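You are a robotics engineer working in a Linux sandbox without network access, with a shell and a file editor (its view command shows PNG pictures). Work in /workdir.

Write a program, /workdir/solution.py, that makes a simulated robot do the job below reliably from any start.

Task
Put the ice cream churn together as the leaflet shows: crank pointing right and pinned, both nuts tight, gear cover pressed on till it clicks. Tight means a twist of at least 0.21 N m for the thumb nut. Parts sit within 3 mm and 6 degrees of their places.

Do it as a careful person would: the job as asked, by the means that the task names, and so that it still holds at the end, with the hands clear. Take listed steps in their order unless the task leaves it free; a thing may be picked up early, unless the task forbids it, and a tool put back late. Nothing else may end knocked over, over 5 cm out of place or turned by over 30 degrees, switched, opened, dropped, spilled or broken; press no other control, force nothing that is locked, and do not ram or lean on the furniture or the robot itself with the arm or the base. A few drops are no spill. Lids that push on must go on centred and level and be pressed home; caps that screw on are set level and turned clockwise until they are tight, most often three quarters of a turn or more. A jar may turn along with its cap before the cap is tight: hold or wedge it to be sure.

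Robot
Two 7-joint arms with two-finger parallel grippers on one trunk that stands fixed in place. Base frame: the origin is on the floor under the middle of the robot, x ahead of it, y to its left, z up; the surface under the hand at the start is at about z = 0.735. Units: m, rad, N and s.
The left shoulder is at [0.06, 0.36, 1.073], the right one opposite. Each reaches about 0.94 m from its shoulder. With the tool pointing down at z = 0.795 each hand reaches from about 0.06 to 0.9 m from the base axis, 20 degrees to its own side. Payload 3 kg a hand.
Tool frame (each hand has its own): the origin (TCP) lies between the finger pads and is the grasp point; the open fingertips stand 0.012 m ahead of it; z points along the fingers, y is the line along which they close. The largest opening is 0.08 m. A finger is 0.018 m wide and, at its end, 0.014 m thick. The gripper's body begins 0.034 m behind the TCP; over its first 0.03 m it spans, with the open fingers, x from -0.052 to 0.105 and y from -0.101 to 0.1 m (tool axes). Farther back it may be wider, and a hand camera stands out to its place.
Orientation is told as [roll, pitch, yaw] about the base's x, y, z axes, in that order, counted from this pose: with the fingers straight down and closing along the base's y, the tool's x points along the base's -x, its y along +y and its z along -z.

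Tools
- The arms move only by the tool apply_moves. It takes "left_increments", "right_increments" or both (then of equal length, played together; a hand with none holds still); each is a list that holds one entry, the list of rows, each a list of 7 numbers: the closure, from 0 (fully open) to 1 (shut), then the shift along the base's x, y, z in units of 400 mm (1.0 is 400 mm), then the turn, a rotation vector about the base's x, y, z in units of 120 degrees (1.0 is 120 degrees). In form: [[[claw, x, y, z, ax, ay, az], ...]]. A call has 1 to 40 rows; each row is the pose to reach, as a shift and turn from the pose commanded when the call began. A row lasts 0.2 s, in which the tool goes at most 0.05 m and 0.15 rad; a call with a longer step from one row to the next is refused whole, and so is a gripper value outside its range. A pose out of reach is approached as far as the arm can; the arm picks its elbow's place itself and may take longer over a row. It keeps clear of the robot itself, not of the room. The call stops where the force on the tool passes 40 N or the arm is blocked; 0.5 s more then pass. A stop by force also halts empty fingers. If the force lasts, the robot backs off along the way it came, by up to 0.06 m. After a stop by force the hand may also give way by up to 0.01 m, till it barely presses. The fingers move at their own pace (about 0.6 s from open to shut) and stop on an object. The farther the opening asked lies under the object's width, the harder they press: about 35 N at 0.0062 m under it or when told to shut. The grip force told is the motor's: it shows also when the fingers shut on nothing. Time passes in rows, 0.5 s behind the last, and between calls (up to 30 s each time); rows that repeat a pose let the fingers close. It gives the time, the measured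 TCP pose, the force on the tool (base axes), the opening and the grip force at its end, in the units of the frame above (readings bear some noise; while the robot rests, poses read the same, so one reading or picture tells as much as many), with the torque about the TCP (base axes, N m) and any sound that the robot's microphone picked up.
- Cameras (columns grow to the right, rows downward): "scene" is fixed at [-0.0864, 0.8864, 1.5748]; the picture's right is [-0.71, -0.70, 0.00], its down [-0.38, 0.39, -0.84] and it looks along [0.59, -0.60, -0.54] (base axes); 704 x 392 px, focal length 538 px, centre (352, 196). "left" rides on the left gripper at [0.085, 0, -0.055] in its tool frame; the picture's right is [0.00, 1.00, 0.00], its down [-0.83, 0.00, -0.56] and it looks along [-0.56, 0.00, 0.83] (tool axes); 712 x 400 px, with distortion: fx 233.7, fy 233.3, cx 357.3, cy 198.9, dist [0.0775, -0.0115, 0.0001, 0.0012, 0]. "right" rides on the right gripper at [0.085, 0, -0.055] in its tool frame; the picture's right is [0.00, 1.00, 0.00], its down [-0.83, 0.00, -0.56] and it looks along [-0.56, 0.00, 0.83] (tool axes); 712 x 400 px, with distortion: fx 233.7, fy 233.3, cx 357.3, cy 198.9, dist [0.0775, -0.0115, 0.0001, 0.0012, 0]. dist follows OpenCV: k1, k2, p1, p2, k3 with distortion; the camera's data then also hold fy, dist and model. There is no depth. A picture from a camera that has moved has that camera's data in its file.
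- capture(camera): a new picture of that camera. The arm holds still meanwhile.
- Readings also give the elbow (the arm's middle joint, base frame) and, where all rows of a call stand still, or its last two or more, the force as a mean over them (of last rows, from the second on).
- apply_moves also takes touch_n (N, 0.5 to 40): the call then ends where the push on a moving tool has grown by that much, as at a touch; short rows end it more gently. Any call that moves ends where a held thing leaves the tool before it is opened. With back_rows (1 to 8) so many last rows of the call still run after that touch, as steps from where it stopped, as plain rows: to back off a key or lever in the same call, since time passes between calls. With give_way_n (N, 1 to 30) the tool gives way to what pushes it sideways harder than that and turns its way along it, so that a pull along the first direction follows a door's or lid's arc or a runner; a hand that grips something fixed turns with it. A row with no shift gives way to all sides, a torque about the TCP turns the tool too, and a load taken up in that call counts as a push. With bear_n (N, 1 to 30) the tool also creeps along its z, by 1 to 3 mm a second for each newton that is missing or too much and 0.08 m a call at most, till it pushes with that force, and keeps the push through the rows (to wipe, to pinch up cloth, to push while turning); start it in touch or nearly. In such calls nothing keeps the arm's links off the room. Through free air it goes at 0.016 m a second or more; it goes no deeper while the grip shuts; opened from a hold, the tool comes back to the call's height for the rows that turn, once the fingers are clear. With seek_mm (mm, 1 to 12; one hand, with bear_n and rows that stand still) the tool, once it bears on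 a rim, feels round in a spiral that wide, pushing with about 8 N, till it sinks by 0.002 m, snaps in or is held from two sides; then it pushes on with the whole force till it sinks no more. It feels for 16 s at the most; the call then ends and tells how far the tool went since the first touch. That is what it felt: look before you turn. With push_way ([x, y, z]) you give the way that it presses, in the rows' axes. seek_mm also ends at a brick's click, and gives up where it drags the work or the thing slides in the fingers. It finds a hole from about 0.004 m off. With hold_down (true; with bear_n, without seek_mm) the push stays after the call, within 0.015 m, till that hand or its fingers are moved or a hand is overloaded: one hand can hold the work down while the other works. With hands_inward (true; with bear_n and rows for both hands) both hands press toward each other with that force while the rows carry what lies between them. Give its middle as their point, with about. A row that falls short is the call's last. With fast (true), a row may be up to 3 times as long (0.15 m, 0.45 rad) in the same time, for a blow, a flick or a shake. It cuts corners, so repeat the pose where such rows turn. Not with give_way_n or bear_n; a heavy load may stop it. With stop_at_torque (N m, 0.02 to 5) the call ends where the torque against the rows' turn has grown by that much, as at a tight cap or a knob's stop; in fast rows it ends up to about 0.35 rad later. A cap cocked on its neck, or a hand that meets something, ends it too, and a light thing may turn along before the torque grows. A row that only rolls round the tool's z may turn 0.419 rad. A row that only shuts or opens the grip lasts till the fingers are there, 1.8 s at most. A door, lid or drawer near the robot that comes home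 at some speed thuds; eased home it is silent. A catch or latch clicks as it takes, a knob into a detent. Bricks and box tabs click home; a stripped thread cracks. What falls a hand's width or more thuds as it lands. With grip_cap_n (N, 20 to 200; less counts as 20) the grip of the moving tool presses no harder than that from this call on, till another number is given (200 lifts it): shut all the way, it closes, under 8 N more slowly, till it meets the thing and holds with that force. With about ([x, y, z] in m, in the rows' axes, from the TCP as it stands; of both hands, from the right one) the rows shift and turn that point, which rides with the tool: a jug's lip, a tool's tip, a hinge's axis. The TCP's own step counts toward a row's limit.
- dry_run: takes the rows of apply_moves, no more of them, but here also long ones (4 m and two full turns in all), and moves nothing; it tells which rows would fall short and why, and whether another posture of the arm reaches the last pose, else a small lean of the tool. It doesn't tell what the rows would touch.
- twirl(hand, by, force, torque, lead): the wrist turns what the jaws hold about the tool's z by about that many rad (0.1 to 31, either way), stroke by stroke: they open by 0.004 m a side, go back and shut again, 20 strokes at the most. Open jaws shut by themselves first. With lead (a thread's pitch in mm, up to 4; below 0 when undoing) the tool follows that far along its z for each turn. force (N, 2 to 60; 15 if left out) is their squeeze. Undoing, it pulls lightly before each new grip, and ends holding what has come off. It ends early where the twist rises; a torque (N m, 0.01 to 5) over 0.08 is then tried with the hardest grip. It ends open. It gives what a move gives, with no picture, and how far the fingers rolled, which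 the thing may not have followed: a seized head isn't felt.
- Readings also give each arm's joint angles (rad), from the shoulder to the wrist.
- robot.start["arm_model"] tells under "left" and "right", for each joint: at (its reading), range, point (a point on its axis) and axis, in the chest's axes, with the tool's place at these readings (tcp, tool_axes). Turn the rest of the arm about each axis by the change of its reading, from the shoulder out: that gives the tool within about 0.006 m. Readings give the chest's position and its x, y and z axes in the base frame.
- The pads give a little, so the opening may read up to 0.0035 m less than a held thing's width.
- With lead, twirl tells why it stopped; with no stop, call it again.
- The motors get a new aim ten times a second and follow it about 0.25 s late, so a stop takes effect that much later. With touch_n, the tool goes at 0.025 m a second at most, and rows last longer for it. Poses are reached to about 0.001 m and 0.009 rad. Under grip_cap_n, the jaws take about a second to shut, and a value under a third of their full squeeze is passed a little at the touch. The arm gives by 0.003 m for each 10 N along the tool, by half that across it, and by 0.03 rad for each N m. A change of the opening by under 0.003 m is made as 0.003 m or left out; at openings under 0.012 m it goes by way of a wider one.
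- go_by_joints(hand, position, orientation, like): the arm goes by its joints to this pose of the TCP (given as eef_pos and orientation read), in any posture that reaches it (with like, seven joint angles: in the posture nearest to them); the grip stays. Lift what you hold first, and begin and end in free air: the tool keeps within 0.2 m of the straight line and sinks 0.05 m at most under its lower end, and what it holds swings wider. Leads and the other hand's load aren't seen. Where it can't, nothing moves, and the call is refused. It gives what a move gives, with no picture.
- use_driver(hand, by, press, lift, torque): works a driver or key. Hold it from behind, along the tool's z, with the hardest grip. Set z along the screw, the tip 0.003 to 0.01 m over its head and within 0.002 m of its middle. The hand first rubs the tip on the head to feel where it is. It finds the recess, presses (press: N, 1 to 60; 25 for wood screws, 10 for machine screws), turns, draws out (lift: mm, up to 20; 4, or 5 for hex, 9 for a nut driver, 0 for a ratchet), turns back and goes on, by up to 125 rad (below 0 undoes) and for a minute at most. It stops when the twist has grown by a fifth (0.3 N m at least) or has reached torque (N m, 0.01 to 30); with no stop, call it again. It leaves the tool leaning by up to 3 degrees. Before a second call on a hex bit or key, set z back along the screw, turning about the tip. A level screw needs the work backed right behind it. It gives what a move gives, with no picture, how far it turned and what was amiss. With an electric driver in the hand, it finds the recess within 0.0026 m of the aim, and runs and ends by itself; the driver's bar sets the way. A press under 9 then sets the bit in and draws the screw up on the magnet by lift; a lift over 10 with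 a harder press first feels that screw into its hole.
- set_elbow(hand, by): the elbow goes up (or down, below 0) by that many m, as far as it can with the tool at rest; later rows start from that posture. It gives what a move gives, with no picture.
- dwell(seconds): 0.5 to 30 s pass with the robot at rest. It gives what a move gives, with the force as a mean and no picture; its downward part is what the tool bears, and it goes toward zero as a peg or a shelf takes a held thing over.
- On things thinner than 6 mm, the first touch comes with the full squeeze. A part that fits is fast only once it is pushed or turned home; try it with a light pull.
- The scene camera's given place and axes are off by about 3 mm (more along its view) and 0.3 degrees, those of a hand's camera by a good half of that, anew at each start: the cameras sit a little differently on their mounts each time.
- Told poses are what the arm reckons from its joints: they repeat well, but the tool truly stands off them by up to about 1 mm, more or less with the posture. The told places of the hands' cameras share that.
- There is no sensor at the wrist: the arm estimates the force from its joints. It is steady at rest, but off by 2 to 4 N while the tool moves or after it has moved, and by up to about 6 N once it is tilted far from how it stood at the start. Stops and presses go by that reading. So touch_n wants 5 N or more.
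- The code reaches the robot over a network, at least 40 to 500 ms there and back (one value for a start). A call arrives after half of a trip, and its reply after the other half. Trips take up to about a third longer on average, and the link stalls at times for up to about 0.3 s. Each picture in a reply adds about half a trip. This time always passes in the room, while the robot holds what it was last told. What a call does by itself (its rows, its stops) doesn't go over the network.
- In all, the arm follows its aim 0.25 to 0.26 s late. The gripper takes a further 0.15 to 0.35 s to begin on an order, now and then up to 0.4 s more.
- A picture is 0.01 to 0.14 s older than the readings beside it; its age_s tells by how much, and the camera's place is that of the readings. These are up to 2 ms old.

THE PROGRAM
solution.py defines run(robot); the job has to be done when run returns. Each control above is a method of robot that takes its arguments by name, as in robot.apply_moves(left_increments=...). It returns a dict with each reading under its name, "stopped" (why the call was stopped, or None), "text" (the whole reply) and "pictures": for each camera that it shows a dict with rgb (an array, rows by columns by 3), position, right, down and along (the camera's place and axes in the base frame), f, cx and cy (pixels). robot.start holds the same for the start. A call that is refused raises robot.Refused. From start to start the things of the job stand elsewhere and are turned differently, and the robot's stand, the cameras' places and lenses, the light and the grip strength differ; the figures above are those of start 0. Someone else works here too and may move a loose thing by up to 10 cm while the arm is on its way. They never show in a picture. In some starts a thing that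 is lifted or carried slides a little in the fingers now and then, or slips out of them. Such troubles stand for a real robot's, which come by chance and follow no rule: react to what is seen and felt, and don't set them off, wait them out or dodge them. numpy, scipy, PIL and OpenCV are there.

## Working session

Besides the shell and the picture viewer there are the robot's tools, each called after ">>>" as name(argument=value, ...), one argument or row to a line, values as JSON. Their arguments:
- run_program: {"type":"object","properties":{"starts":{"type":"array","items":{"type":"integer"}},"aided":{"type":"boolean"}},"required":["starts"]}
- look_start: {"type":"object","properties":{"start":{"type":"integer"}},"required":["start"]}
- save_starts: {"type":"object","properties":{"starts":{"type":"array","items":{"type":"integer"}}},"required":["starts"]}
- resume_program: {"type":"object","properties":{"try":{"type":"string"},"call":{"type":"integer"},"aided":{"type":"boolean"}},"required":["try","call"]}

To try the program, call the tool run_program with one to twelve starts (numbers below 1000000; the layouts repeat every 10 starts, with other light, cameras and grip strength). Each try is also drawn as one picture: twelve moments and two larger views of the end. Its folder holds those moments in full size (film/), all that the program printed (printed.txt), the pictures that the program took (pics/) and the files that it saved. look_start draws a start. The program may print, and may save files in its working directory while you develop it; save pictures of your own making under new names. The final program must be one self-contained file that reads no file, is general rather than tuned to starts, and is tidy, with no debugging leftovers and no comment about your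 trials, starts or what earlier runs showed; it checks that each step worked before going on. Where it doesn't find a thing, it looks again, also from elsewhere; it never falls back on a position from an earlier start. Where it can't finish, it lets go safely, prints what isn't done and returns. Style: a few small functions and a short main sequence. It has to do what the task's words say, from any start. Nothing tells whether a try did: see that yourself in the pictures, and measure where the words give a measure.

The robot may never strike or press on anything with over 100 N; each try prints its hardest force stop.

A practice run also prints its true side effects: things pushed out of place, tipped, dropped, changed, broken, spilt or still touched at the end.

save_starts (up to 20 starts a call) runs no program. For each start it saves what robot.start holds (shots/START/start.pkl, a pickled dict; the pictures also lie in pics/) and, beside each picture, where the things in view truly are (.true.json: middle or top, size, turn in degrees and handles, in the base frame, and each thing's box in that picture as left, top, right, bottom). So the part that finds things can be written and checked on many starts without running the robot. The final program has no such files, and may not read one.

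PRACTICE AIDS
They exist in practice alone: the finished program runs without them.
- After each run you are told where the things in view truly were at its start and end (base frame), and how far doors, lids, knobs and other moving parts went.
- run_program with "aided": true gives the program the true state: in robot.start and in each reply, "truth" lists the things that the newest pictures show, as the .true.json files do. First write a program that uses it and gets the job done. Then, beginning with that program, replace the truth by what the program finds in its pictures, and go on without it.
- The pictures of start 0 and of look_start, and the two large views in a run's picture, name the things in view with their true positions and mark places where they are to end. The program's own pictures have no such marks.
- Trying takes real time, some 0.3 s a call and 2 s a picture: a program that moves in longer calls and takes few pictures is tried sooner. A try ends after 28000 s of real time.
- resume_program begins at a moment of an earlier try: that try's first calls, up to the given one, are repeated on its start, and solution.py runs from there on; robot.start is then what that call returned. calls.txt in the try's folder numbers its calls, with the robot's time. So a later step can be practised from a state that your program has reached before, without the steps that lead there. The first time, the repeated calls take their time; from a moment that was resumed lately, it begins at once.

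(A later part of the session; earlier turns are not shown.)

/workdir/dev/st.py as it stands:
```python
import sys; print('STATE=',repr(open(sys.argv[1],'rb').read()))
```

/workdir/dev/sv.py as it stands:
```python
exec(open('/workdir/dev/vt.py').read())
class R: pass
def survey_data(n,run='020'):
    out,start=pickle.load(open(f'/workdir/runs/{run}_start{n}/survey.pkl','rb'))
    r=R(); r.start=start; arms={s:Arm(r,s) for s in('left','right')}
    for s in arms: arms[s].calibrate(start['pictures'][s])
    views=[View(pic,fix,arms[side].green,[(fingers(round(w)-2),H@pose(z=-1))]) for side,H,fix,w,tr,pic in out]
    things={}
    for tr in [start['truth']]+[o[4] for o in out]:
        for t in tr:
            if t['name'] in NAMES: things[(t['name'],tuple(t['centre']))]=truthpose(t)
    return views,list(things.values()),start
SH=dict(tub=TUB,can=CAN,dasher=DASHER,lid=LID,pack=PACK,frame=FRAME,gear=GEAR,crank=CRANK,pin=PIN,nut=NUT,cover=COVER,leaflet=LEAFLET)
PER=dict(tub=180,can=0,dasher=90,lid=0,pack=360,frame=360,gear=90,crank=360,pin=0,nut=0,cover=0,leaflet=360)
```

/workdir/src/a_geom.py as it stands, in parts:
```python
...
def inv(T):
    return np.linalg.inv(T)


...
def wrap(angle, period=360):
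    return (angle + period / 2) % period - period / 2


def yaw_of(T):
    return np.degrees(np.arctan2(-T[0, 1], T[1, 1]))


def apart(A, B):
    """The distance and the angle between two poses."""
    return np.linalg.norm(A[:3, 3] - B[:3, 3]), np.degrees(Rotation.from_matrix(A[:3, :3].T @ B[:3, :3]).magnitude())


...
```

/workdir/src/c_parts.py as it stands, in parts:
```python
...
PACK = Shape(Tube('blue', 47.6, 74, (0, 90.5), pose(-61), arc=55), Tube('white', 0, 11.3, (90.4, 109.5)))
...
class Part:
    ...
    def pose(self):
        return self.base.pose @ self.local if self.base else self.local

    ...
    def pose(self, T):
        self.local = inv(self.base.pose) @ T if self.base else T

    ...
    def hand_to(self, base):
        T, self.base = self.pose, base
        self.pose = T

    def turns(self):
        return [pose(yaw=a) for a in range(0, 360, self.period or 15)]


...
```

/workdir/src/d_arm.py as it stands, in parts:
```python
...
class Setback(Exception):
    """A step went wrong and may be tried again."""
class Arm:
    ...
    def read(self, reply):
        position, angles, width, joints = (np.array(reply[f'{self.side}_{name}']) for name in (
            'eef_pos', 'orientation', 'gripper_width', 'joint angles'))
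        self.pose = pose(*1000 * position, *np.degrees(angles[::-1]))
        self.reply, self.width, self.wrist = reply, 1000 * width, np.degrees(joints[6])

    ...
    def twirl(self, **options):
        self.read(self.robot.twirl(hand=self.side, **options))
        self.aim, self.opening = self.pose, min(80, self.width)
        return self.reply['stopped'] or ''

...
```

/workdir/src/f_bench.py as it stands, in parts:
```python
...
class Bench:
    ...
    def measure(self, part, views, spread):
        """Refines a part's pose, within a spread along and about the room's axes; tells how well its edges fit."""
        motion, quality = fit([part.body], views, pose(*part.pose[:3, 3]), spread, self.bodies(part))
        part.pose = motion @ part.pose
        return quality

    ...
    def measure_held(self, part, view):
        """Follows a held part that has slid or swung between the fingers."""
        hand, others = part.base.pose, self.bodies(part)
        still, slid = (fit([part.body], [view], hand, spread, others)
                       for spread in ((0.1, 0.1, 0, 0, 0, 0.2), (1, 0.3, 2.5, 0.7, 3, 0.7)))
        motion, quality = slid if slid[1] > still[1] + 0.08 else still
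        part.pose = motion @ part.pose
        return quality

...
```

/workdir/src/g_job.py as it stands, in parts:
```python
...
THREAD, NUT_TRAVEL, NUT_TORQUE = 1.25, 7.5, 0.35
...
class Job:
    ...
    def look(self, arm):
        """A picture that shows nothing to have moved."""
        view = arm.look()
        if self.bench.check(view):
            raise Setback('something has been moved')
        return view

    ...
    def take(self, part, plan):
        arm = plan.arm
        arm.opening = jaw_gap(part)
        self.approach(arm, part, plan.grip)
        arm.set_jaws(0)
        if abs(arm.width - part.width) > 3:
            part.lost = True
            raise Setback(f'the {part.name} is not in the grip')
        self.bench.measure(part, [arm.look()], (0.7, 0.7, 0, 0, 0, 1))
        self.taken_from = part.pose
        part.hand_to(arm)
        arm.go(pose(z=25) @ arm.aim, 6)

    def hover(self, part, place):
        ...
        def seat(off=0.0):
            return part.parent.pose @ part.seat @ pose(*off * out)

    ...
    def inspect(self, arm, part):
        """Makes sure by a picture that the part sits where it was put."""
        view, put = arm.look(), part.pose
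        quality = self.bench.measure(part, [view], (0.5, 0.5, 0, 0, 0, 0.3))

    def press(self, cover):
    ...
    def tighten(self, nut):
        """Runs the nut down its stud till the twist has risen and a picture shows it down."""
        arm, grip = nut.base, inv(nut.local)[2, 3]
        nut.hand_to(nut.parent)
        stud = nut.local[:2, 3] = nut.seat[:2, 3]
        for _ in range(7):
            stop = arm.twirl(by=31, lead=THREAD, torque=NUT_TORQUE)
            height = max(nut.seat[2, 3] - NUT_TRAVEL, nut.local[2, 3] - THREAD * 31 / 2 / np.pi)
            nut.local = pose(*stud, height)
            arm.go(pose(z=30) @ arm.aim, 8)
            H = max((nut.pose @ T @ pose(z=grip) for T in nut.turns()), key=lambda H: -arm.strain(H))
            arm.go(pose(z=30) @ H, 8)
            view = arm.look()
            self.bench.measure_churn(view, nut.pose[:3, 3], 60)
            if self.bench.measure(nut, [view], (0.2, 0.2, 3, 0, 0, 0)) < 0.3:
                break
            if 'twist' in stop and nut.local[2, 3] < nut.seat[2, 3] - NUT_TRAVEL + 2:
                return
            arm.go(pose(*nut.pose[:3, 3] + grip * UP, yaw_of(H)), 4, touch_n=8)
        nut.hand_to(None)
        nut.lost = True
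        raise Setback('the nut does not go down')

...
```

```bash
cd /workdir && cat dev/aid.py dev/mk.sh dev/res.sh dev/lv.py; ls runs; ls runs/021_start4 | head -30
```

```text
# ---- dev logging (never in the final file)
import pickle, time, traceback
np.set_printoptions(precision=1, suppress=True, linewidth=220)
NAMES={'churn tub':'tub','cream can':'can','churn dasher':'dasher','can lid':'lid','freezer pack':'pack','gear frame':'frame','drive gear':'gear','churn crank':'crank','crank pin':'pin','thumb nut':'nut','gear cover':'cover'}
LOG=open('log.txt','w',buffering=1); LAST={}; G={}
def L(*a): print('#%d'%(G['robot']._n-1+BASE),*a,file=LOG)
BASE=0
def nums(T): return np.r_[T[:3,3],Rotation.from_matrix(T[:3,:3]).as_euler('xyz',degrees=True)[::-1]]
def f(v): return '('+' '.join('%.1f'%x for x in v)+')'
def vs(part):
    ts=[t for t in LAST.get('truth',[]) if NAMES.get(t['name'])==part.name]
    if not ts: return ''
    c=moved(part.pose,(part.shape.low+part.shape.high)/2); t=min(ts,key=lambda t:np.linalg.norm(np.array(t['centre'])*1000-c))
    return 'true-est %s yaw %.0f tilt %s/%.0f'%(f(np.array(t['centre'])*1000-c),wrap(t['yaw']+90-yaw_of(part.pose),part.period) if part.period else 0,t['tilt'],np.degrees(np.arccos(min(1,part.pose[2,2]))))
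def hook(cls,name,after=None,before=None):
    old=getattr(cls,name)
    def new(s,*a,**k):
        b=before(s,*a,**k) if before else None
        r=old(s,*a,**k)
        if after: after(s,r,b,*a,**k)
        return r
    setattr(cls,name,new)
def _read(s,r,b,reply):
    G['robot']=s.robot
    x={k:reply[k] for k in reply if k not in ('text','truth','pictures','stopped','t','arm_model','taken') and not k.startswith(('left_','right_','chest','stop')) and 'joints allow' not in k}
    if x or reply.get('stopped'): L('   ',s.side[0],f(nums(s.pose)),'F',f(reply[s.side+'_ft_force']),'w%.1f'%s.width,(reply.get('stopped') or '').split('): ')[-1][:45],x or '')
hook(Arm,'read',_read)
def look(s):
    r=s.robot.capture(camera=s.side); LAST.clear(); LAST.update(r); s.read(r) if s.side+'_eef_pos' in r else 0
    v=View(r['pictures'][s.side], s.fix, s.green, [(fingers(round(s.width) - 2), s.pose @ pose(z=-1))])
    G.setdefault('views',[]).append((G['robot']._n-1+BASE,s.side,s.pose,s.fix,s.green,s.width,r.get('truth'),[(p.name,p.pose if p.local is not None else None,p.lost,type(p.base).__name__) for p in G['job'].bench.parts]))
    return v
Arm.look=look
pre=lambda s,p,*a,**k: p.pose if p.local is not None else None
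hook(Bench,'find',lambda s,r,b,p,*a:L('find',p.name,'LOST' if p.lost else f(nums(p.pose))) if p.lost or b is not None else 0,pre)
hook(Bench,'measure',lambda s,r,b,p,v,sp:L('  meas',p.name,'q%.2f'%r,'d',f(nums(inv(b)@p.pose)[:4]),vs(p)),pre)
hook(Bench,'measure_held',lambda s,r,b,p,v:L('  held',p.name,'q%.2f'%r,'d',f(nums(inv(p.base.pose)@p.pose@inv(b)@p.base.pose)),vs(p)),pre)
hook(Bench,'measure_churn',lambda s,r,b,*a:L('  churn q%.2f'%r,'d',f(nums(inv(b)@s.tub.pose)[:4])),lambda s,*a:s.tub.pose)
hook(Bench,'check',lambda s,r,b,v:L('CHECK lost',[p.name for p in s.parts if p.lost]) if r else 0)
hook(Job,'take',lambda s,r,b,p,plan:L('  took w%.1f'%plan.arm.width),lambda s,p,plan:L('take',p.name,plan.arm.side,f(nums(p.pose@plan.grip)),'cost %.1f'%plan.cost))
hook(Job,'put_down',None,lambda s,p,T:L('PUT DOWN',p.name,f(nums(T))))
hook(Job,'insert',lambda s,r,b,p,t:L('  in',p.name,f(nums(inv(p.parent.pose@p.seat@t)@p.pose))))
hook(Arm,'bear',lambda s,r,b,w,n,**k:L('  BEAR',n,'moved',f(s.pose[:3,3]-b[:3,3])),lambda s,*a,**k:s.pose)
hook(Job,'recover',None,lambda s:L('RECOVER',traceback.format_exc().strip().split('\n')[-1][:150]))
def save(job,step,part):
    G['job']=job; B=job.bench; things=B.parts+[B.leaflet,B.holder]; n=G['robot']._n-1+BASE
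    tip=lambda p:next((t for t in [(0,0),*p.tips] if p.figure is Figure(p.shape,p.period,*t)),None) if p.figure else None
    pickle.dump((n,B.parts.index(part),[(p.local,p.mounted,p.lost,tip(p)) for p in things],[(a.fix,a.aim,a.opening,a.green) for a in job.arms]),open(f'state_{n}.pkl','wb'))
    L('=====',part.name,'t=%.0f'%job.arms[0].reply['t'],'cpu %.0f'%time.process_time()); pickle.dump(G.get('views'),open('views.pkl','wb'))
hook(Job,'achieve',None,save)
hook(Job,'park',lambda s,r,b:pickle.dump(G.get('views'),open('views.pkl','wb')))
def restore(robot,STATE):
    global BASE
    cal=Arm.calibrate; Arm.calibrate=lambda s,p:0
    class Q: start=dict(robot.start,pictures={'left':0,'right':0}); _n=1
    job=Job(Q); Arm.calibrate=cal; B=job.bench
    BASE,i,ps,ar=pickle.loads(STATE); G['job']=job; G['robot']=robot; BASE+=1-robot._n
    for p,(T,m,lost,tip) in zip(B.parts+[B.leaflet,B.holder],ps): p.local,p.base,p.lost,p.figure=T,p.parent if m else None,lost,tip and Figure(p.shape,p.period,*tip)
    for a,(fx,aim,o,g) in zip(job.arms,ar): a.robot,a.fix,a.aim,a.opening,a.green=robot,fx,aim,o,g
    return job,i
def go_on(robot,STATE,last=99):
    job,i=restore(robot,STATE)
    for k,part in list(enumerate(job.bench.parts))[i:last]:
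        if not job.achieve(job.mount if k else job.fetch,part): print('Not done',part.name); break
    job.park()
#!/bin/bash
cd /workdir; cat src/*.py dev/aid.py - > solution.py
#!/bin/bash
# res.sh STATEFILE < run code
cd /workdir; (python3 dev/st.py $1; cat -) | dev/mk.sh
exec(open('/workdir/dev/sv.py').read())
def rundir(r): return glob.glob(f'/workdir/runs/{r}*')[0]
def recs(r): return pickle.load(open(rundir(r)+'/views.pkl','rb'))
def pics(r): return sorted([f for f in glob.glob(rundir(r)+'/pics/*.png') if not os.path.basename(f).startswith('000')],key=lambda f:int(os.path.basename(f).split('_')[0]))
def getview(r,n):
    R_=recs(r); i=[x[0] for x in R_].index(n); _,side,H,fix,green,w,tr,parts=R_[i]
    path=pics(r)[i-len(R_)][:-4]; d=json.load(open(path+'.json')); d['rgb']=np.array(Image.open(path+'.png').convert('RGB'))
    v=View(d,fix,green,[(fingers(round(w)-2),H@pose(z=-1))]); v.hand=H; v.parts=parts; v.truth=tr
    v.bodies=[(SH[a],T) for a,T,lost,b in parts if not lost]
    return v
def show(r,ns,box=(0,0,712,400),S=1,cols=2,over=False):
    ims=[]
    for n in ns:
        v=getview(r,n); ims.append(overlay(v,v.bodies,S,box=box,maxw=2000) if over else cv2.resize(v.image[box[1]:box[3],box[0]:box[2]],None,fx=S,fy=S,interpolation=cv2.INTER_CUBIC).clip(0,255).astype(np.uint8))
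    mont(ims,'/tmp/m.png',cols)
002_start1
003_start8
004_start8
005_start8
006_start2
007_start0
008_start0
008_start1
008_start10
008_start2
010_start0
011_start0
012_start0
013_start0
014_start0
015_start4
016_start4
017_start4
018_start4
019_start4
020_start40
020_start41
020_start42
020_start43
020_start44
020_start45
020_start46
020_start47
020_start48
020_start49
021_start4
022_start4
calls.txt
film
film.png
log.txt
pics
printed.txt
solution.py
state_0.pkl
state_114.pkl
state_136.pkl
state_158.pkl
state_205.pkl
state_238.pkl
state_31.pkl
state_52.pkl
state_73.pkl
state_93.pkl
views.pkl
```

View /workdir/start0/pics/000_scene.png

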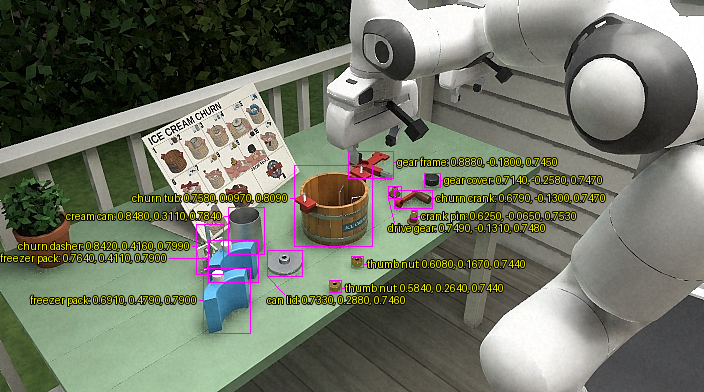

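```bash
cd /workdir && cut -c1-170 runs/021_start4/log.txt | head -150; cat dev/sv.py dev/st.py
```

```text
#0 ===== tub t=0 cpu 1
#13   meas tub q0.70 d (1.7 -0.7 0.0 -0.1) true-est (-1.3 -0.3 -0.2) yaw 0 tilt 0/0
#16   meas tub q0.67 d (-0.0 -0.1 0.0 -0.1) true-est (-1.3 -0.3 -0.2) yaw 0 tilt 0/0
#31 find tub (724.2 86.2 735.0 0.6 0.0 0.0)
#31 ===== can t=84 cpu 37
#31 take can left (874.5 292.2 822.4 -38.1 -8.0 -0.0) cost 3.3
#34   meas can q0.67 d (0.3 0.3 0.0 -0.0) true-est (-0.9 -1.2 -0.0) yaw 0 tilt 0/0
#37   meas can q0.62 d (0.1 -0.2 0.0 -0.0) true-est (-0.8 -1.1 -0.0) yaw 0 tilt 0/0
#41   meas can q0.58 d (-0.1 0.2 0.0 -0.0) true-est (0.1 -0.2 -0.0) yaw 0 tilt 0/0
#42   took w75.6
#46   held can q0.61 d (0.1 0.1 0.5 -0.0 0.3 0.1) true-est (-0.2 -1.1 -0.6) yaw 0 tilt 0/0
#46   churn q0.74 d (1.6 -0.2 0.0 -0.2)
#49     l (726.0 85.9 836.3 -44.7 -8.1 0.3) F (-1.1 -1.1 -2.6) w75.6 the force on the tool changed by as much as w 
#49   in can (0.1 0.4 0.4 0.1 0.3 0.2)
#52   meas can q0.64 d (-0.6 0.2 -0.0 0.0) true-est (-0.9 -1.4 -0.4) yaw 0 tilt 0/0
#52 ===== dasher t=140 cpu 39
#52 take dasher left (865.2 406.7 855.5 -6.4 -8.0 0.0) cost 1.0
#55   meas dasher q0.76 d (0.2 0.2 0.0 -0.5) true-est (-0.9 -0.5 1.0) yaw -0 tilt 0/0
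#58   meas dasher q0.75 d (0.1 0.0 0.0 -0.0) true-est (-0.9 -0.5 1.0) yaw -0 tilt 0/0
#62   meas dasher q0.71 d (0.1 -0.3 0.0 0.1) true-est (-0.8 -0.8 1.0) yaw -0 tilt 0/0
#63   took w8.4
#67   held dasher q0.71 d (-0.0 -0.2 -0.0 0.1 0.0 -0.0) true-est (-1.6 0.3 0.4) yaw 0 tilt 1/0
#67   churn q0.72 d (0.1 -0.0 0.0 0.1)
#70   in dasher (-1.0 0.2 -0.5 0.2 0.2 0.2)
#73   meas dasher q0.68 d (0.3 0.7 0.0 -0.1) true-est (-0.8 0.5 1.2) yaw 0 tilt 0/0
#73 ===== lid t=181 cpu 42
#73 take lid left (723.5 326.1 759.0 76.6 0.0 0.0) cost 1.4
#76   meas lid q0.77 d (0.1 0.1 0.0 -0.0) true-est (-0.4 -1.1 -0.0) yaw 0 tilt 0/0
#79   meas lid q0.72 d (-0.5 0.3 0.0 -0.0) true-est (-0.5 -0.6 -0.0) yaw 0 tilt 0/0
#83   meas lid q0.60 d (0.3 0.0 0.0 0.0) true-est (-0.3 -0.8 -0.0) yaw 0 tilt 0/0
#84   took w25.2
#88   held lid q0.70 d (0.3 0.2 -0.2 -0.0 0.4 0.3) true-est (-0.9 -0.3 0.7) yaw 0 tilt 0/1
#88   churn q0.64 d (-0.3 0.2 0.0 -0.1)
#90     l (726.1 86.8 864.0 -29.6 -0.6 -0.7) F (-1.7 0.8 -0.6) w25.2 the force on the tool changed by as much as w 
#90   in lid (0.2 0.2 -0.6 -0.2 0.3 -0.1)
#93   meas lid q0.67 d (0.0 -0.1 0.0 -0.0) true-est (-0.8 -0.6 0.3) yaw 0 tilt 0/0
#93 ===== pack t=223 cpu 44
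#93 take pack left (651.7 468.1 841.0 25.3 0.0 0.0) cost 2.3
#96   meas pack q0.67 d (-0.5 0.2 0.0 0.1) true-est (45.0 21.1 0.2) yaw -0 tilt 0/0
#99   meas pack q0.64 d (0.1 -0.0 0.0 0.1) true-est (44.9 21.2 0.2) yaw -1 tilt 0/0
#103   meas pack q0.51 d (0.0 0.2 0.0 0.2) true-est (44.8 21.2 0.2) yaw 0 tilt 0/0
#104   took w22.4
#108   held pack q0.51 d (-0.1 0.0 0.0 -0.0 0.0 -0.0) true-est (50.2 -0.3 0.5) yaw -0 tilt 0/0
#108   churn q0.75 d (-0.3 0.4 0.0 -0.2)
#111     l (785.9 87.1 855.2 0.1 -0.6 0.1) F (0.8 -0.1 -1.0) w22.4 the force on the tool changed by as much as w 
#111   in pack (0.8 0.5 0.0 0.3 -0.3 0.1)
#114   meas pack q0.76 d (-0.9 -0.3 0.0 -0.2) true-est (50.1 -0.5 0.5) yaw -0 tilt 0/0
#114 ===== pack t=265 cpu 46
#114 take pack left (756.3 451.4 841.0 -4.3 0.0 0.0) cost 3.4
#117   meas pack q0.67 d (-0.7 0.1 0.0 0.1) true-est (50.2 -5.0 0.2) yaw 0 tilt 0/0
#120   meas pack q0.61 d (0.1 -0.2 0.0 -0.0) true-est (50.1 -4.8 0.2) yaw 0 tilt 0/0
#124   meas pack q0.52 d (0.0 -0.8 0.0 -0.2) true-est (50.1 -4.2 0.2) yaw 0 tilt 0/0
#125   took w22.4
#130   held pack q0.59 d (-0.4 0.4 1.9 -0.0 -0.2 0.4) true-est (-50.6 -0.8 -1.6) yaw -0 tilt 0/0
#130   churn q0.72 d (-0.5 -1.1 0.0 0.2)
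#133     l (663.8 84.6 855.2 -179.5 0.6 -0.4) F (0.8 0.9 -2.9) w22.4 the force on the tool changed by as much as w 
#133   in pack (0.1 0.9 1.8 -0.1 0.3 0.2)
#136   meas pack q0.52 d (-0.5 -0.5 -0.0 -0.2) true-est (50.2 1.3 -1.9) yaw 180 tilt 0/0
#136 ===== frame t=311 cpu 48
#136 take frame right (853.7 -159.3 751.6 -12.4 -16.0 0.0) cost 2.2
#141   meas frame q0.85 d (0.7 -0.5 0.0 -0.1) true-est (-1.3 0.5 -0.3) yaw -0 tilt 0/0
#144   meas frame q0.67 d (-0.5 0.1 0.0 -0.0) true-est (-0.9 0.2 -0.3) yaw -0 tilt 0/0
#148   meas frame q0.54 d (-1.5 0.8 0.0 0.3) true-est (0.4 -0.7 0.7) yaw -1 tilt 0/0
#149   took w21.6
#153   held frame q0.71 d (0.7 -0.4 -1.5 -0.2 -0.1 -0.2) true-est (-0.9 -0.5 1.3) yaw -0 tilt 0/0
#153   churn q0.56 d (-0.9 0.4 0.0 0.4)
#155   in frame (0.9 0.1 -1.2 -0.1 -0.1 -0.1)
#158   meas frame q0.75 d (0.6 -0.4 -0.0 -0.0) true-est (-1.6 -0.2 1.0) yaw -1 tilt 0/0
#158 ===== nut t=321 cpu 51
#158 take nut left (601.8 236.7 752.0 -13.8 0.0 0.0) cost 0.0
#162   meas nut q0.78 d (1.4 -0.1 0.0 0.0) true-est (-0.5 -0.9 -0.0) yaw 0 tilt 0/0
#165   meas nut q0.67 d (-0.3 -0.0 0.0 0.0) true-est (-0.4 -0.7 -0.0) yaw 0 tilt 0/0
#169   meas nut q0.59 d (0.3 -0.4 0.0 0.0) true-est (-0.9 -0.7 -0.0) yaw 0 tilt 0/0
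#170   took w27.2
#174   held nut q0.69 d (-0.1 -0.1 -0.1 0.0 1.4 -0.0) true-est (-0.6 -0.7 0.3) yaw 0 tilt 0/1
#174   churn q0.74 d (0.9 0.3 0.0 -0.3)
#176     l (725.8 183.4 900.6 -14.6 -1.7 -0.3) F (-1.5 0.2 0.0) w27.2 the force on the tool changed by as much as w 
#177   BEAR 8 moved (0.1 -0.1 0.0)
#180   held nut q0.67 d (0.0 0.0 -0.0 -0.0 0.0 -0.0) true-est (0.2 -0.8 0.6) yaw 0 tilt 1/0
#180   churn q0.71 d (0.1 -0.0 0.0 -0.0)
#182     l (724.2 183.1 898.8 -14.6 -1.6 0.1) F (0.0 0.5 -1.7) w27.2 the force on the tool changed by as much as w 
#183   BEAR 8 moved (0.1 0.1 -3.0)
#183   in nut (-0.3 1.4 1.2 0.0 -0.2 -0.2)
#184     l (724.0 183.3 891.9 124.9 1.1 0.1) F (0.2 2.9 -2.3) w42.8  {'fingers rolled': 19.548, 'strokes': 7}
#188   churn q0.66 d (-0.0 0.1 0.0 -0.3)
#188   meas nut q0.56 d (-0.0 0.1 0.1 -0.0) true-est (-2.2 0.1 2.7) yaw 0 tilt 0/0
#190     l (723.0 183.3 885.0 134.6 -0.5 -0.4) F (-0.4 1.2 0.8) w43.2  {'fingers rolled': 19.373, 'strokes': 7}
#194   churn q0.62 d (0.0 -0.2 -0.0 0.2)
#194   meas nut q0.56 d (-0.0 -0.0 -0.6 -0.0) true-est (-1.8 0.4 2.0) yaw 0 tilt 0/0
#196     l (722.8 185.3 886.7 135.1 0.8 0.0) F (0.1 2.7 -1.6) w42.4  {'fingers rolled': 14.137, 'strokes': 7}
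#200   churn q0.64 d (-0.0 1.4 0.0 0.2)
#200   meas nut q0.61 d (-0.0 0.0 -0.7 0.0) true-est (-2.5 -0.1 2.1) yaw 0 tilt 0/0
#202     l (724.1 185.0 886.0 -24.7 0.2 -0.0) F (-0.6 -0.1 0.6) w42.4 the twist at the wrist rose to the torque ask {'fingers rolled': 4.363, 'strokes': 4}
#205   churn q0.62 d (-0.0 0.6 0.0 0.0)
#205   meas nut q0.58 d (-0.0 0.0 -0.7 -0.0) true-est (-2.4 -0.7 2.1) yaw 0 tilt 0/0
#205 ===== nut t=670 cpu 54
#205 take nut left (602.6 310.2 752.0 -1.8 0.0 0.0) cost 0.0
#207   meas nut q0.75 d (-0.1 0.5 0.0 0.0) true-est (0.2 -0.8 -0.0) yaw 0 tilt 0/0
#210   meas nut q0.67 d (0.1 -0.0 0.0 0.0) true-est (0.3 -0.8 -0.0) yaw 0 tilt 0/0
#214   meas nut q0.56 d (-0.2 -0.1 0.0 0.0) true-est (0.1 -1.0 -0.0) yaw 0 tilt 0/0
#215   took w27.2
#219   held nut q0.53 d (-0.0 0.0 0.0 0.0 0.0 0.0) true-est (-0.8 -0.1 0.5) yaw 0 tilt 0/0
#219   churn q0.75 d (0.6 -0.4 0.0 -0.3)
#221     l (726.0 -9.4 899.0 -29.8 -0.1 -0.1) F (-2.0 1.9 -0.8) w27.2 the force on the tool changed by as much as w 
#222   BEAR 8 moved (-1.1 0.4 -3.7)
#222   in nut (1.6 -0.2 1.1 -0.0 -0.1 -0.2)
#223     l (724.9 -9.0 889.6 120.7 0.3 -0.3) F (-0.4 1.0 -1.1) w43.2  {'fingers rolled': 19.373, 'strokes': 7}
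#227   churn q0.65 d (-0.0 -0.2 0.0 -0.1)
#227   meas nut q0.55 d (-0.0 -0.0 0.2 0.0) true-est (-1.7 0.0 2.4) yaw 0 tilt 0/0
#229     l (725.5 -10.0 883.9 129.1 -0.5 0.0) F (-0.6 2.6 -1.7) w42.0  {'fingers rolled': 19.199, 'strokes': 7}
#233   churn q0.63 d (0.2 0.2 0.0 -0.2)
#233   meas nut q0.59 d (-0.0 0.0 -0.7 -0.0) true-est (-1.5 -0.2 1.7) yaw 0 tilt 0/0
#235     l (724.3 -9.7 886.8 -147.4 0.2 0.0) F (-0.7 1.2 -1.4) w42.8 the twist at the wrist rose to the torque ask {'fingers rolled': 6.231, 'strokes': 6}
#238   churn q0.62 d (-0.3 -0.7 0.0 -0.4)
#238   meas nut q0.57 d (-0.0 -0.0 -0.6 0.0) true-est (-1.6 0.5 1.6) yaw 0 tilt 0/0
#238 ===== gear t=905 cpu 56
#238 take gear right (706.6 -280.1 762.5 11.9 -8.0 0.0) cost 0.6
#241   meas gear q0.67 d (-0.6 0.5 0.0 0.2) true-est (0.0 -0.5 -0.1) yaw -0 tilt 0/0
#244   meas gear q0.68 d (-0.1 0.4 0.0 0.0) true-est (0.5 -0.5 -0.1) yaw -0 tilt 0/0
#248   meas gear q0.60 d (0.4 1.0 0.0 -0.3) true-est (1.3 -0.2 -0.1) yaw 0 tilt 0/0
#249   took w16.8
#253   held gear q0.67 d (0.0 0.0 -0.0 -0.0 0.0 0.0) true-est (1.6 0.1 -0.3) yaw -0 tilt 0/0
#253   churn q0.63 d (-2.1 -0.2 0.0 0.6)
#255     r (724.9 87.6 910.6 30.1 -8.2 0.0) F (-2.5 -0.8 -0.4) w16.8 the force on the tool changed by as much as w 
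#256   BEAR 8 moved (-1.0 -1.1 -3.9)
#259   held gear q0.71 d (0.7 -0.0 -1.2 0.1 0.1 -0.1) true-est (0.5 0.2 1.3) yaw -0 tilt 1/0
#259   churn q0.61 d (-0.3 -0.4 0.0 0.1)
#261     r (724.7 86.1 906.7 30.2 -8.1 0.2) F (-2.3 -0.1 -0.4) w16.8 the force on the tool changed by as much as w 
#262   BEAR 8 moved (-0.3 0.1 -0.2)
#265   held gear q0.71 d (0.1 -0.0 0.0 0.0 0.0 -0.0) true-est (0.8 -0.3 1.2) yaw -0 tilt 1/0
#265   churn q0.61 d (-0.0 0.1 0.0 -0.0)
#267     r (725.3 86.3 906.8 33.7 -8.0 0.2) F (-2.1 -0.3 1.5) w16.8 the force on the tool changed by as much as w 
#268   BEAR 8 moved (0.4 -0.3 -0.1)
#271   held gear q0.65 d (0.1 0.0 0.0 -0.0 0.0 -0.0) true-est (0.1 -0.2 1.5) yaw -0 tilt 1/0
#271   churn q0.59 d (0.2 0.1 0.0 0.0)
#273     r (723.3 86.0 906.9 26.5 -8.1 -0.2) F (-0.6 -0.6 0.7) w16.8 the force on the tool changed by as much as w 
#274   BEAR 8 moved (-0.1 0.4 -0.3)
#277   held gear q0.69 d (0.1 0.0 0.0 -0.0 0.0 0.0) true-est (0.5 0.0 0.6) yaw 0 tilt 0/0
#277   churn q0.58 d (-0.4 -0.1 0.0 -0.0)
#279     r (723.7 85.8 906.4 26.2 -8.0 0.1) F (0.6 -1.6 1.5) w16.8 the force on the tool changed by as much as w 
#280   BEAR 8 moved (0.0 0.1 0.0)
#283   held gear q0.68 d (-0.0 -0.1 0.0 0.1 0.0 0.0) true-est (0.5 -0.2 1.3) yaw -0 tilt 1/1
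#283   churn q0.61 d (0.2 -0.1 0.0 -0.1)
#285     r (723.6 85.5 906.6 34.3 -7.7 0.1) F (-0.9 1.0 1.7) w16.8 the force on the tool changed by as much as w 
#286   BEAR 8 moved (0.2 0.3 -0.2)
#289   held gear q0.63 d (0.0 0.2 0.0 -0.2 0.0 -0.0) true-est (0.0 -0.0 1.4) yaw 0 tilt 0/0
#289   churn q0.59 d (-0.1 0.2 0.0 0.1)
#291     r (726.6 85.5 911.1 38.0 -8.2 -0.3) F (-1.9 0.4 -1.3) w16.8 the force on the tool changed by as much as w 
#292   BEAR 8 moved (-0.1 0.2 -0.3)
#295   held gear q0.71 d (0.0 0.0 0.8 0.1 -0.3 -0.1) true-est (0.8 -0.3 1.1) yaw -0 tilt 0/0
exec(open('/workdir/dev/vt.py').read())
class R: pass
def survey_data(n,run='020'):
    out,start=pickle.load(open(f'/workdir/runs/{run}_start{n}/survey.pkl','rb'))
    r=R(); r.start=start; arms={s:Arm(r,s) for s in('left','right')}
    for s in arms: arms[s].calibrate(start['pictures'][s])
    views=[View(pic,fix,arms[side].green,[(fingers(round(w)-2),H@pose(z=-1))]) for side,H,fix,w,tr,pic in out]
    things={}
    for tr in [start['truth']]+[o[4] for o in out]:
        for t in tr:
            if t['name'] in NAMES: things[(t['name'],tuple(t['centre']))]=truthpose(t)
    return views,list(things.values()),start
SH=dict(tub=TUB,can=CAN,dasher=DASHER,lid=LID,pack=PACK,frame=FRAME,gear=GEAR,crank=CRANK,pin=PIN,nut=NUT,cover=COVER,leaflet=LEAFLET)
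PER=dict(tub=180,can=0,dasher=90,lid=0,pack=360,frame=360,gear=90,crank=360,pin=0,nut=0,cover=0,leaflet=360)
import sys; print('STATE=',repr(open(sys.argv[1],'rb').read()))
```

```bash
cd /workdir && python3 - <<'EOF'
import re
def sub(path,a,b):
    s=open(path).read(); assert s.count(a)==1,(path,a,s.count(a)); open(path,'w').write(s.replace(a,b))
sub('src/c_parts.py','''    def turns(self):
''','''    def settle(self):
        """Takes the part to rest on its seat, but for the play that it has there."""
        self.hand_to(self.parent)
        off = inv(self.seat) @ self.local
        self.local = self.seat @ pose(*off[:2, 3], 0, wrap(yaw_of(off), self.period) if self.period else 0)

    def turns(self):
''')
sub('src/g_job.py','''        self.bench.measure(part, [arm.look()], (0.7, 0.7, 0, 0, 0, 1))
        self.taken_from = part.pose
        part.hand_to(arm)
''','''        self.taken_from = part.pose
        part.hand_to(arm)
        part.local[1, 3] -= (part.local @ plan.grip)[1, 3]  # the closing fingers have centred it
''')
sub('src/g_job.py','''        view, put = arm.look(), part.pose
        quality = self.bench.measure(part, [view], (0.5, 0.5, 0, 0, 0, 0.3))
''','''        part.settle()
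        if self.bench.measure(part, [arm.look()], (0.5, 0.5, 0, 0, 0, 0.3)) < 0.3:
            part.hand_to(None)
            part.lost = True
            raise Setback(f'the {part.name} does not sit right')
''')
sub('src/g_job.py','''        nut.hand_to(nut.parent)
        stud = nut.local[:2, 3] = nut.seat[:2, 3]
        for _ in range(7):
            stop = arm.twirl(by=31, lead=THREAD, torque=NUT_TORQUE)
            height = max(nut.seat[2, 3] - NUT_TRAVEL, nut.local[2, 3] - THREAD * 31 / 2 / np.pi)
            nut.local = pose(*stud, height)
''','''        nut.base, nut.local = nut.parent, nut.seat
        for _ in range(8):
            stop = arm.twirl(by=31, lead=THREAD, torque=NUT_TORQUE)
            run = THREAD * abs(arm.reply['fingers rolled']) / 2 / np.pi
            nut.local = pose(*nut.seat[:2, 3], max(nut.seat[2, 3] - NUT_TRAVEL, nut.local[2, 3] - run))
''')
sub('src/f_bench.py','''        motion, quality = slid if slid[1] > still[1] + 0.08 else still
''','''        far = np.any(np.array(apart(hand, slid[0] @ hand)) > (2.2, 2.2))
        motion, quality = slid if far and slid[1] > still[1] + 0.08 else still
''')
sub('dev/aid.py','''(part.shape.low+part.shape.high)/2);''','''[-10.2,0,54.75] if part.shape is PACK else (part.shape.low+part.shape.high)/2);''')
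EOF
bash dev/mk.sh </dev/null; python3 -c "import solution"; rm -f log.txt; rm -rf __pycache__
```

```text
(no output)
```

>>> run_program(
  starts=[4],
  aided=true,
)

```text
start 4: the program ran to its end; ended at 1135 s after 367 calls; force stops 1, the hardest at 40 N; side effects: none; picture: runs/023_start4/film.png
truly, at the start (base frame, m): churn tub middle [0.759, 0.11, 0.809], turned -93.0 degrees; cream can middle [0.874, 0.291, 0.784], turned -111.0 degrees; churn dasher middle [0.864, 0.406, 0.799], turned -97.0 degrees; can lid middle [0.723, 0.325, 0.746], turned -97.0 degrees; freezer pack middle [0.745, 0.451, 0.79], turned -94.0 degrees; freezer pack middle [0.641, 0.463, 0.79], turned -65.0 degrees; gear frame middle [0.86, -0.161, 0.745], turned -103.0 degrees; drive gear middle [0.706, -0.281, 0.748], turned -108.0 degrees; churn crank middle [0.621, -0.136, 0.747], turned -88.0 degrees; crank pin middle [0.625, -0.065, 0.753], turned -90.0 degrees; thumb nut middle [0.603, 0.309, 0.744], turned -89.0 degrees; thumb nut middle [0.602, 0.237, 0.744], turned -81.0 degrees; gear cover middle [0.62, -0.256, 0.747], turned -70.0 degrees
truly, at the end (base frame, m): churn tub middle [0.726, 0.08, 0.809], turned -90.0 degrees; cream can middle [0.727, 0.08, 0.798], turned -119.0 degrees; can lid middle [0.728, 0.08, 0.851], turned 169.0 degrees; freezer pack middle [0.676, 0.081, 0.804], turned 89.0 degrees; freezer pack middle [0.776, 0.081, 0.804], turned -91.0 degrees; gear frame middle [0.696, 0.08, 0.873], turned -90.0 degrees; churn crank middle [0.625, 0.046, 0.873], turned -90.0 degrees; crank pin middle [0.63, 0.08, 0.88], turned -106.0 degrees; thumb nut middle [0.725, -0.017, 0.88], turned -134.0 degrees; thumb nut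 middle [0.727, 0.177, 0.88], turned -95.0 degrees; gear cover middle [0.727, 0.08, 0.892], turned -49.0 degrees
pin: the pin is not in the grip
pin: the pin is not in the grip
```

View /workdir/runs/023_start4/film.png

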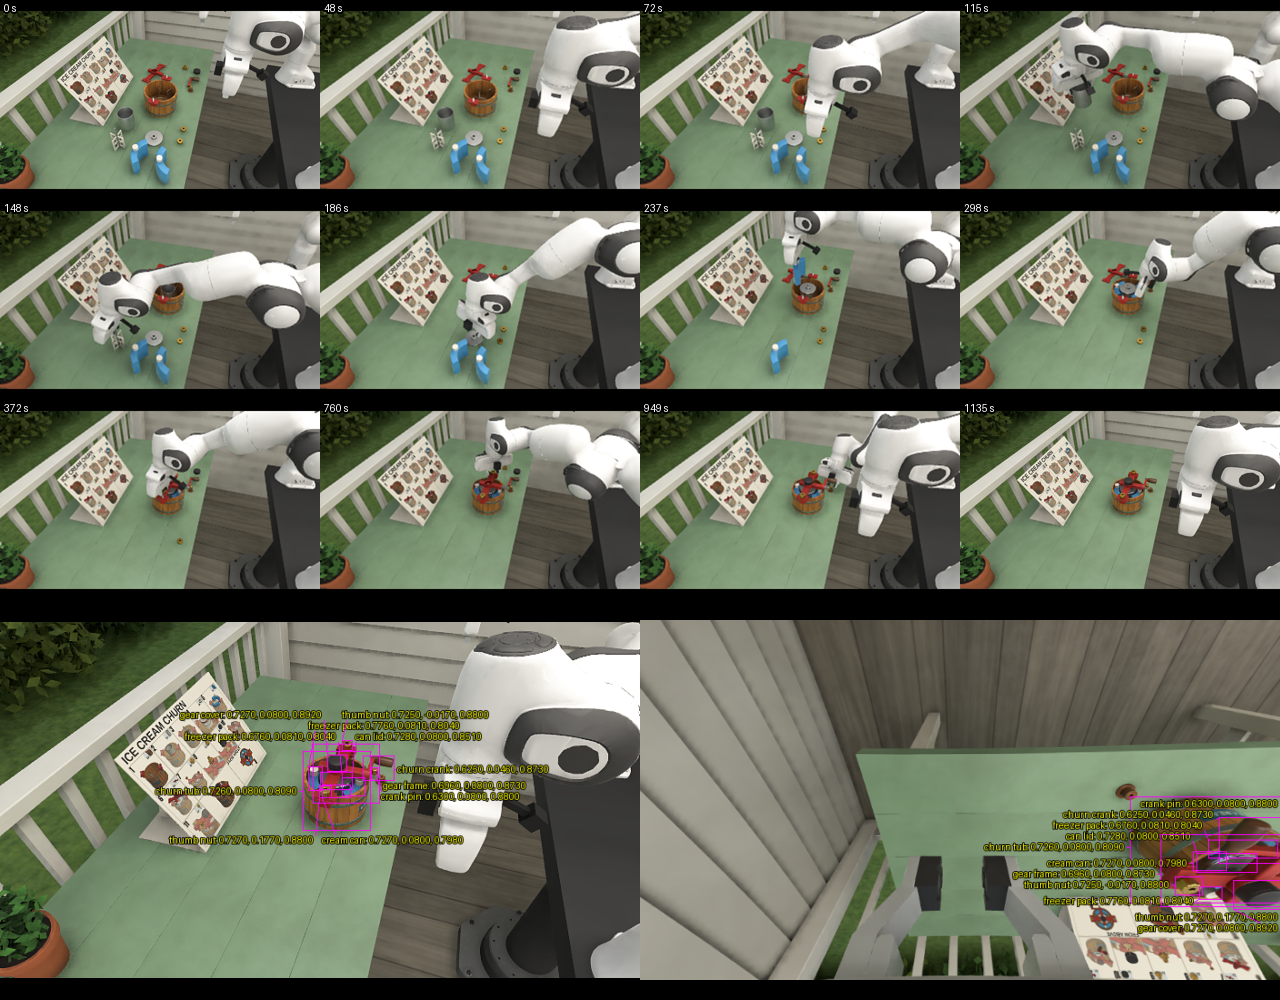

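```bash
cd /workdir; sed -n '/===== frame/,$p' runs/023_start4/log.txt | cut -c1-150 | sed 's/the force on the tool changed by as much as w/TOUCH/'
```

```text
#131 ===== frame t=301 cpu 39
#131 take frame right (853.7 -159.6 751.6 -12.4 -16.0 -0.0) cost 2.2
#136   meas frame q0.85 d (-0.1 -0.4 0.0 -0.1) true-est (-0.6 0.4 -0.3) yaw -0 tilt 0/0
#139   meas frame q0.74 d (-0.3 0.1 0.0 0.0) true-est (-0.3 0.3 -0.3) yaw -0 tilt 0/0
#143   took w21.6
#147   held frame q0.44 d (-0.1 0.0 0.0 -0.1 0.0 0.0) true-est (-1.1 -0.4 0.6) yaw -0 tilt 0/0
#147   churn q0.59 d (-1.1 0.1 0.0 0.4)
#149     r (689.8 79.6 880.3 0.5 -15.8 0.1) F (-4.8 0.6 -0.8) w21.6 TOUCH 
#149   in frame (-0.0 -0.4 -0.0 -0.1 0.2 0.0)
#152   meas frame q0.59 d (-0.7 0.3 0.0 0.1) true-est (0.1 -0.9 -0.3) yaw -0 tilt 0/0
#152 ===== nut t=310 cpu 40
#152 take nut left (601.9 235.9 752.0 -15.1 0.0 0.0) cost 0.0
#156   meas nut q0.78 d (-2.2 0.8 0.0 0.0) true-est (-0.6 -1.0 -0.0) yaw 0 tilt 0/0
#159   meas nut q0.66 d (0.4 -0.2 0.0 0.0) true-est (-0.4 -0.6 -0.0) yaw 0 tilt 0/0
#163   took w27.2
#167   held nut q0.55 d (0.0 0.0 0.0 -0.0 0.0 0.0) true-est (0.1 -0.2 0.4) yaw 0 tilt 0/0
#167   churn q0.64 d (2.5 -0.0 0.0 -0.2)
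#169     l (727.2 177.9 898.4 -15.2 -0.3 -0.7) F (0.4 1.3 -1.3) w27.2 TOUCH 
#170   BEAR 8 moved (-0.2 0.1 -2.9)
#170   in nut (-0.8 -0.5 -0.3 -0.3 -0.4 0.3)
#171     l (726.4 178.7 890.6 124.6 0.4 0.4) F (1.5 1.7 -0.5) w42.8  {'fingers rolled': 19.548, 'strokes': 7}
#175   churn q0.56 d (-0.1 0.3 -0.0 -0.1)
#175   meas nut q0.59 d (0.0 0.0 -0.9 -0.0) true-est (-1.7 -0.5 1.2) yaw 0 tilt 0/0
#177     l (727.0 177.8 887.8 134.9 0.3 -0.2) F (1.1 3.1 0.4) w43.2  {'fingers rolled': 19.373, 'strokes': 7}
#181   churn q0.53 d (-0.7 0.1 0.0 -0.2)
#181   meas nut q0.57 d (0.0 0.1 -1.0 -0.0) true-est (-1.3 -0.6 1.0) yaw 0 tilt 0/0
#183     l (726.6 178.7 888.7 -79.3 -0.3 0.1) F (0.1 -0.3 -2.2) w42.8 the twist at the wrist rose to the torque ask {'fingers rolled': 4.171, 'strokes
#186   churn q0.56 d (0.2 0.7 0.0 0.1)
#186   meas nut q0.58 d (0.0 0.1 -0.8 -0.0) true-est (-1.4 -0.3 0.8) yaw 0 tilt 0/0
#186 ===== nut t=583 cpu 42
#186 take nut left (602.9 310.5 752.0 -0.1 0.0 0.0) cost 0.0
#188   meas nut q0.76 d (-0.2 0.1 0.0 -0.0) true-est (0.1 -1.3 -0.0) yaw 0 tilt 0/0
#191   meas nut q0.65 d (-0.2 0.3 0.0 -0.0) true-est (0.2 -1.0 -0.0) yaw 0 tilt 0/0
#195   took w27.2
#199   held nut q0.50 d (-0.0 -0.0 -0.0 -0.0 0.0 -0.0) true-est (-0.4 -0.4 -0.0) yaw 0 tilt 0/0
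#199   churn q0.65 d (0.6 -0.6 0.0 -0.2)
#201     l (727.4 -15.8 898.8 -30.3 0.2 -0.0) F (-0.7 1.7 -2.1) w27.2 TOUCH 
#202   BEAR 8 moved (-0.4 0.6 -3.3)
#202   in nut (1.0 0.8 -0.1 -0.2 0.1 0.2)
#203     l (727.2 -15.8 890.8 129.4 0.0 -0.7) F (1.8 1.7 0.8) w42.4  {'fingers rolled': 19.199, 'strokes': 7}
#207   churn q0.50 d (0.3 0.2 0.0 -0.5)
#207   meas nut q0.55 d (0.0 0.0 -0.8 0.0) true-est (-0.4 0.1 1.1) yaw 0 tilt 0/0
#209     l (726.3 -15.1 886.3 129.6 0.0 -0.1) F (-1.0 1.0 0.3) w42.4  {'fingers rolled': 19.199, 'strokes': 7}
#213   churn q0.50 d (-0.3 -0.1 0.0 0.2)
#213   meas nut q0.58 d (0.0 0.1 -1.0 0.0) true-est (-1.4 0.1 1.0) yaw 0 tilt 0/0
#215     l (726.4 -16.5 886.4 -28.6 0.1 0.0) F (-0.2 0.1 0.0) w42.8 the twist at the wrist rose to the torque ask {'fingers rolled': 4.102, 'strokes':
#218   churn q0.51 d (-0.5 -0.4 0.0 -0.0)
#218   meas nut q0.58 d (0.0 0.1 -1.2 0.0) true-est (-1.8 -0.5 1.2) yaw 0 tilt 0/0
#218 ===== gear t=813 cpu 44
#218 take gear right (706.6 -280.4 762.5 11.6 -8.0 -0.0) cost 0.6
#221   meas gear q0.66 d (-0.3 0.6 0.0 0.3) true-est (-0.0 -0.5 -0.1) yaw 0 tilt 0/0
#224   meas gear q0.66 d (-0.1 0.4 0.0 0.2) true-est (0.4 -0.5 -0.1) yaw -0 tilt 0/0
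#228   took w16.8
#232   held gear q0.54 d (-0.1 -0.0 -0.0 -0.0 0.0 -0.0) true-est (0.7 0.2 0.6) yaw 0 tilt 0/0
#232   churn q0.59 d (-1.8 -1.3 0.0 0.2)
#234     r (726.6 80.1 897.9 30.0 -8.5 -0.1) F (-1.4 -0.6 1.2) w16.8 TOUCH 
#234   in gear (0.8 -0.6 -0.2 0.1 -0.1 -0.1)
#237   meas gear q0.71 d (-0.6 -0.3 0.0 0.0) true-est (1.3 0.3 -0.0) yaw 0 tilt 0/0
#237 ===== cover t=818 cpu 46
#237 take cover right (620.7 -255.7 755.4 9.5 -8.0 0.0) cost 0.5
#239   meas cover q0.77 d (-1.1 0.8 0.0 -0.0) true-est (0.6 -0.2 -0.3) yaw 0 tilt 0/0
#242   meas cover q0.67 d (-0.1 0.1 0.0 -0.0) true-est (0.7 -0.2 -0.3) yaw 0 tilt 0/0
#246   took w44.8
#250   held cover q0.52 d (1.1 -0.1 -2.2 -0.0 2.2 0.2) true-est (0.3 -0.6 2.2) yaw 0 tilt 0/2
#250   churn q0.60 d (-0.1 0.0 0.0 -0.1)
#252     r (724.1 78.2 903.6 30.3 -10.2 -0.2) F (-1.3 0.7 0.8) w44.8 TOUCH 
#252   in cover (-0.1 -0.1 0.4 0.3 0.0 0.0)
#253     r (725.5 79.0 899.9 30.3 -10.6 0.0) F (-1.3 -0.3 19.5) w44.8  {'heard': 'snap'}
#253   BEAR 20 moved (1.4 0.8 -3.7)
#256   meas cover q0.32 d (-1.3 -0.8 0.0 0.0) true-est (1.1 0.8 -1.3) yaw 0 tilt 0/0
#256 ===== crank t=818 cpu 48
#256 take crank left (642.9 -127.4 751.0 -87.9 0.0 0.0) cost 2.3
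#260   meas crank q0.76 d (1.7 -0.5 0.0 -0.8) true-est (-1.9 -0.0 -0.4) yaw 1 tilt 0/0
#263   meas crank q0.69 d (-0.4 0.2 0.0 0.3) true-est (-1.7 -0.1 -0.4) yaw 0 tilt 0/0
#267   took w9.6
#271   held crank q0.36 d (0.0 0.0 0.0 -0.2 0.0 0.0) true-est (-1.1 -0.3 0.4) yaw -0 tilt 0/0
#271   churn q0.48 d (0.7 0.9 0.0 0.3)
#273     l (647.3 52.8 879.1 -90.0 0.3 -0.5) F (-1.4 0.7 -0.9) w9.6 TOUCH 
#273   in crank (-0.7 -0.0 -0.7 0.0 0.3 0.2)
#276   meas crank q0.50 d (0.6 0.1 0.0 -0.2) true-est (-1.2 0.3 -3.0) yaw 0 tilt 4/0
#276 ===== pin t=933 cpu 50
#276 take pin right (625.5 -64.8 774.6 76.3 -16.0 0.0) cost 1.5
#280   meas pin q0.57 d (0.7 -0.5 0.0 -0.0) true-est (-0.1 0.6 -0.0) yaw 0 tilt 0/0
#283   meas pin q0.54 d (0.2 -0.8 0.0 -0.0) true-est (0.8 0.8 -0.0) yaw 0 tilt 0/0
#286 RECOVER <run_path>.Setback: the pin is not in the grip
#298 find pin LOST
#312 find pin (625.1 -65.0 735.0 138.0 0.0 0.0)
#312 take pin right (625.1 -65.0 774.6 78.0 -16.0 0.0) cost 1.5
#314   meas pin q0.62 d (-0.5 0.3 0.0 -0.0) true-est (-0.3 0.6 -0.0) yaw 0 tilt 0/0
#317   meas pin q0.54 d (0.8 0.6 0.0 -0.0) true-est (0.8 0.5 -0.0) yaw 0 tilt 0/0
#320     r (623.9 -67.1 762.2 78.0 -15.8 -0.6) F (-2.2 2.1 0.5) w21.2 the force on the tool passed its limit at 40  
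#320 RECOVER <run_path>.Setback: the pin is not in the grip
#332 find pin LOST
#346 find pin (625.1 -64.1 735.0 74.7 0.0 0.0)
#346 take pin right (625.1 -64.1 773.4 59.7 -8.0 0.0) cost 1.5
#348   meas pin q0.60 d (-1.0 -0.3 0.0 0.0) true-est (-0.1 0.1 -0.0) yaw 0 tilt 0/0
#351   meas pin q0.59 d (-0.5 0.8 0.0 0.0) true-est (0.8 0.4 -0.0) yaw 0 tilt 0/0
#355   took w13.6
#359   held pin q0.58 d (-0.0 -0.1 0.0 0.0 0.0 0.0) true-est (0.7 -0.1 0.5) yaw 0 tilt 0/0
#359   churn q0.50 d (-1.3 -1.7 0.0 -0.6)
#361   in pin (0.7 -0.4 -0.6 0.3 -0.2 -0.1)
#364   meas pin q0.66 d (-0.6 -0.9 0.0 -0.0) true-est (1.1 0.8 -0.5) yaw 0 tilt 0/0
```

```bash
cd /workdir && sed -n '278,290p;312,324p;346,358p' runs/023_start4/calls.txt | cut -c1-260
```

```text
278 939.0 s apply_moves
279 942.2 s apply_moves
280 942.6 s capture
281 944.6 s apply_moves
282 947.1 s apply_moves
283 947.5 s capture
284 949.3 s apply_moves
285 951.4 s apply_moves
286 953.1 s apply_moves
287 955.0 s apply_moves
288 957.2 s apply_moves
289 960.6 s apply_moves
290 962.5 s apply_moves
312 1009.8 s capture
313 1019.0 s apply_moves
314 1019.4 s capture
315 1021.4 s apply_moves
316 1024.0 s apply_moves
317 1024.3 s capture
318 1026.2 s apply_moves
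319 1028.3 s apply_moves
320 1029.6 s apply_moves
321 1031.2 s apply_moves
322 1033.4 s apply_moves
323 1036.8 s apply_moves
324 1038.6 s apply_moves
346 1088.8 s capture
347 1098.0 s apply_moves
348 1098.4 s capture
349 1100.0 s apply_moves
350 1102.5 s apply_moves
351 1102.8 s capture
352 1104.8 s apply_moves
353 1106.8 s apply_moves
354 1108.3 s apply_moves
355 1110.2 s apply_moves
356 1112.6 s apply_moves
357 1114.5 s apply_moves
358 1115.8 s apply_moves
```

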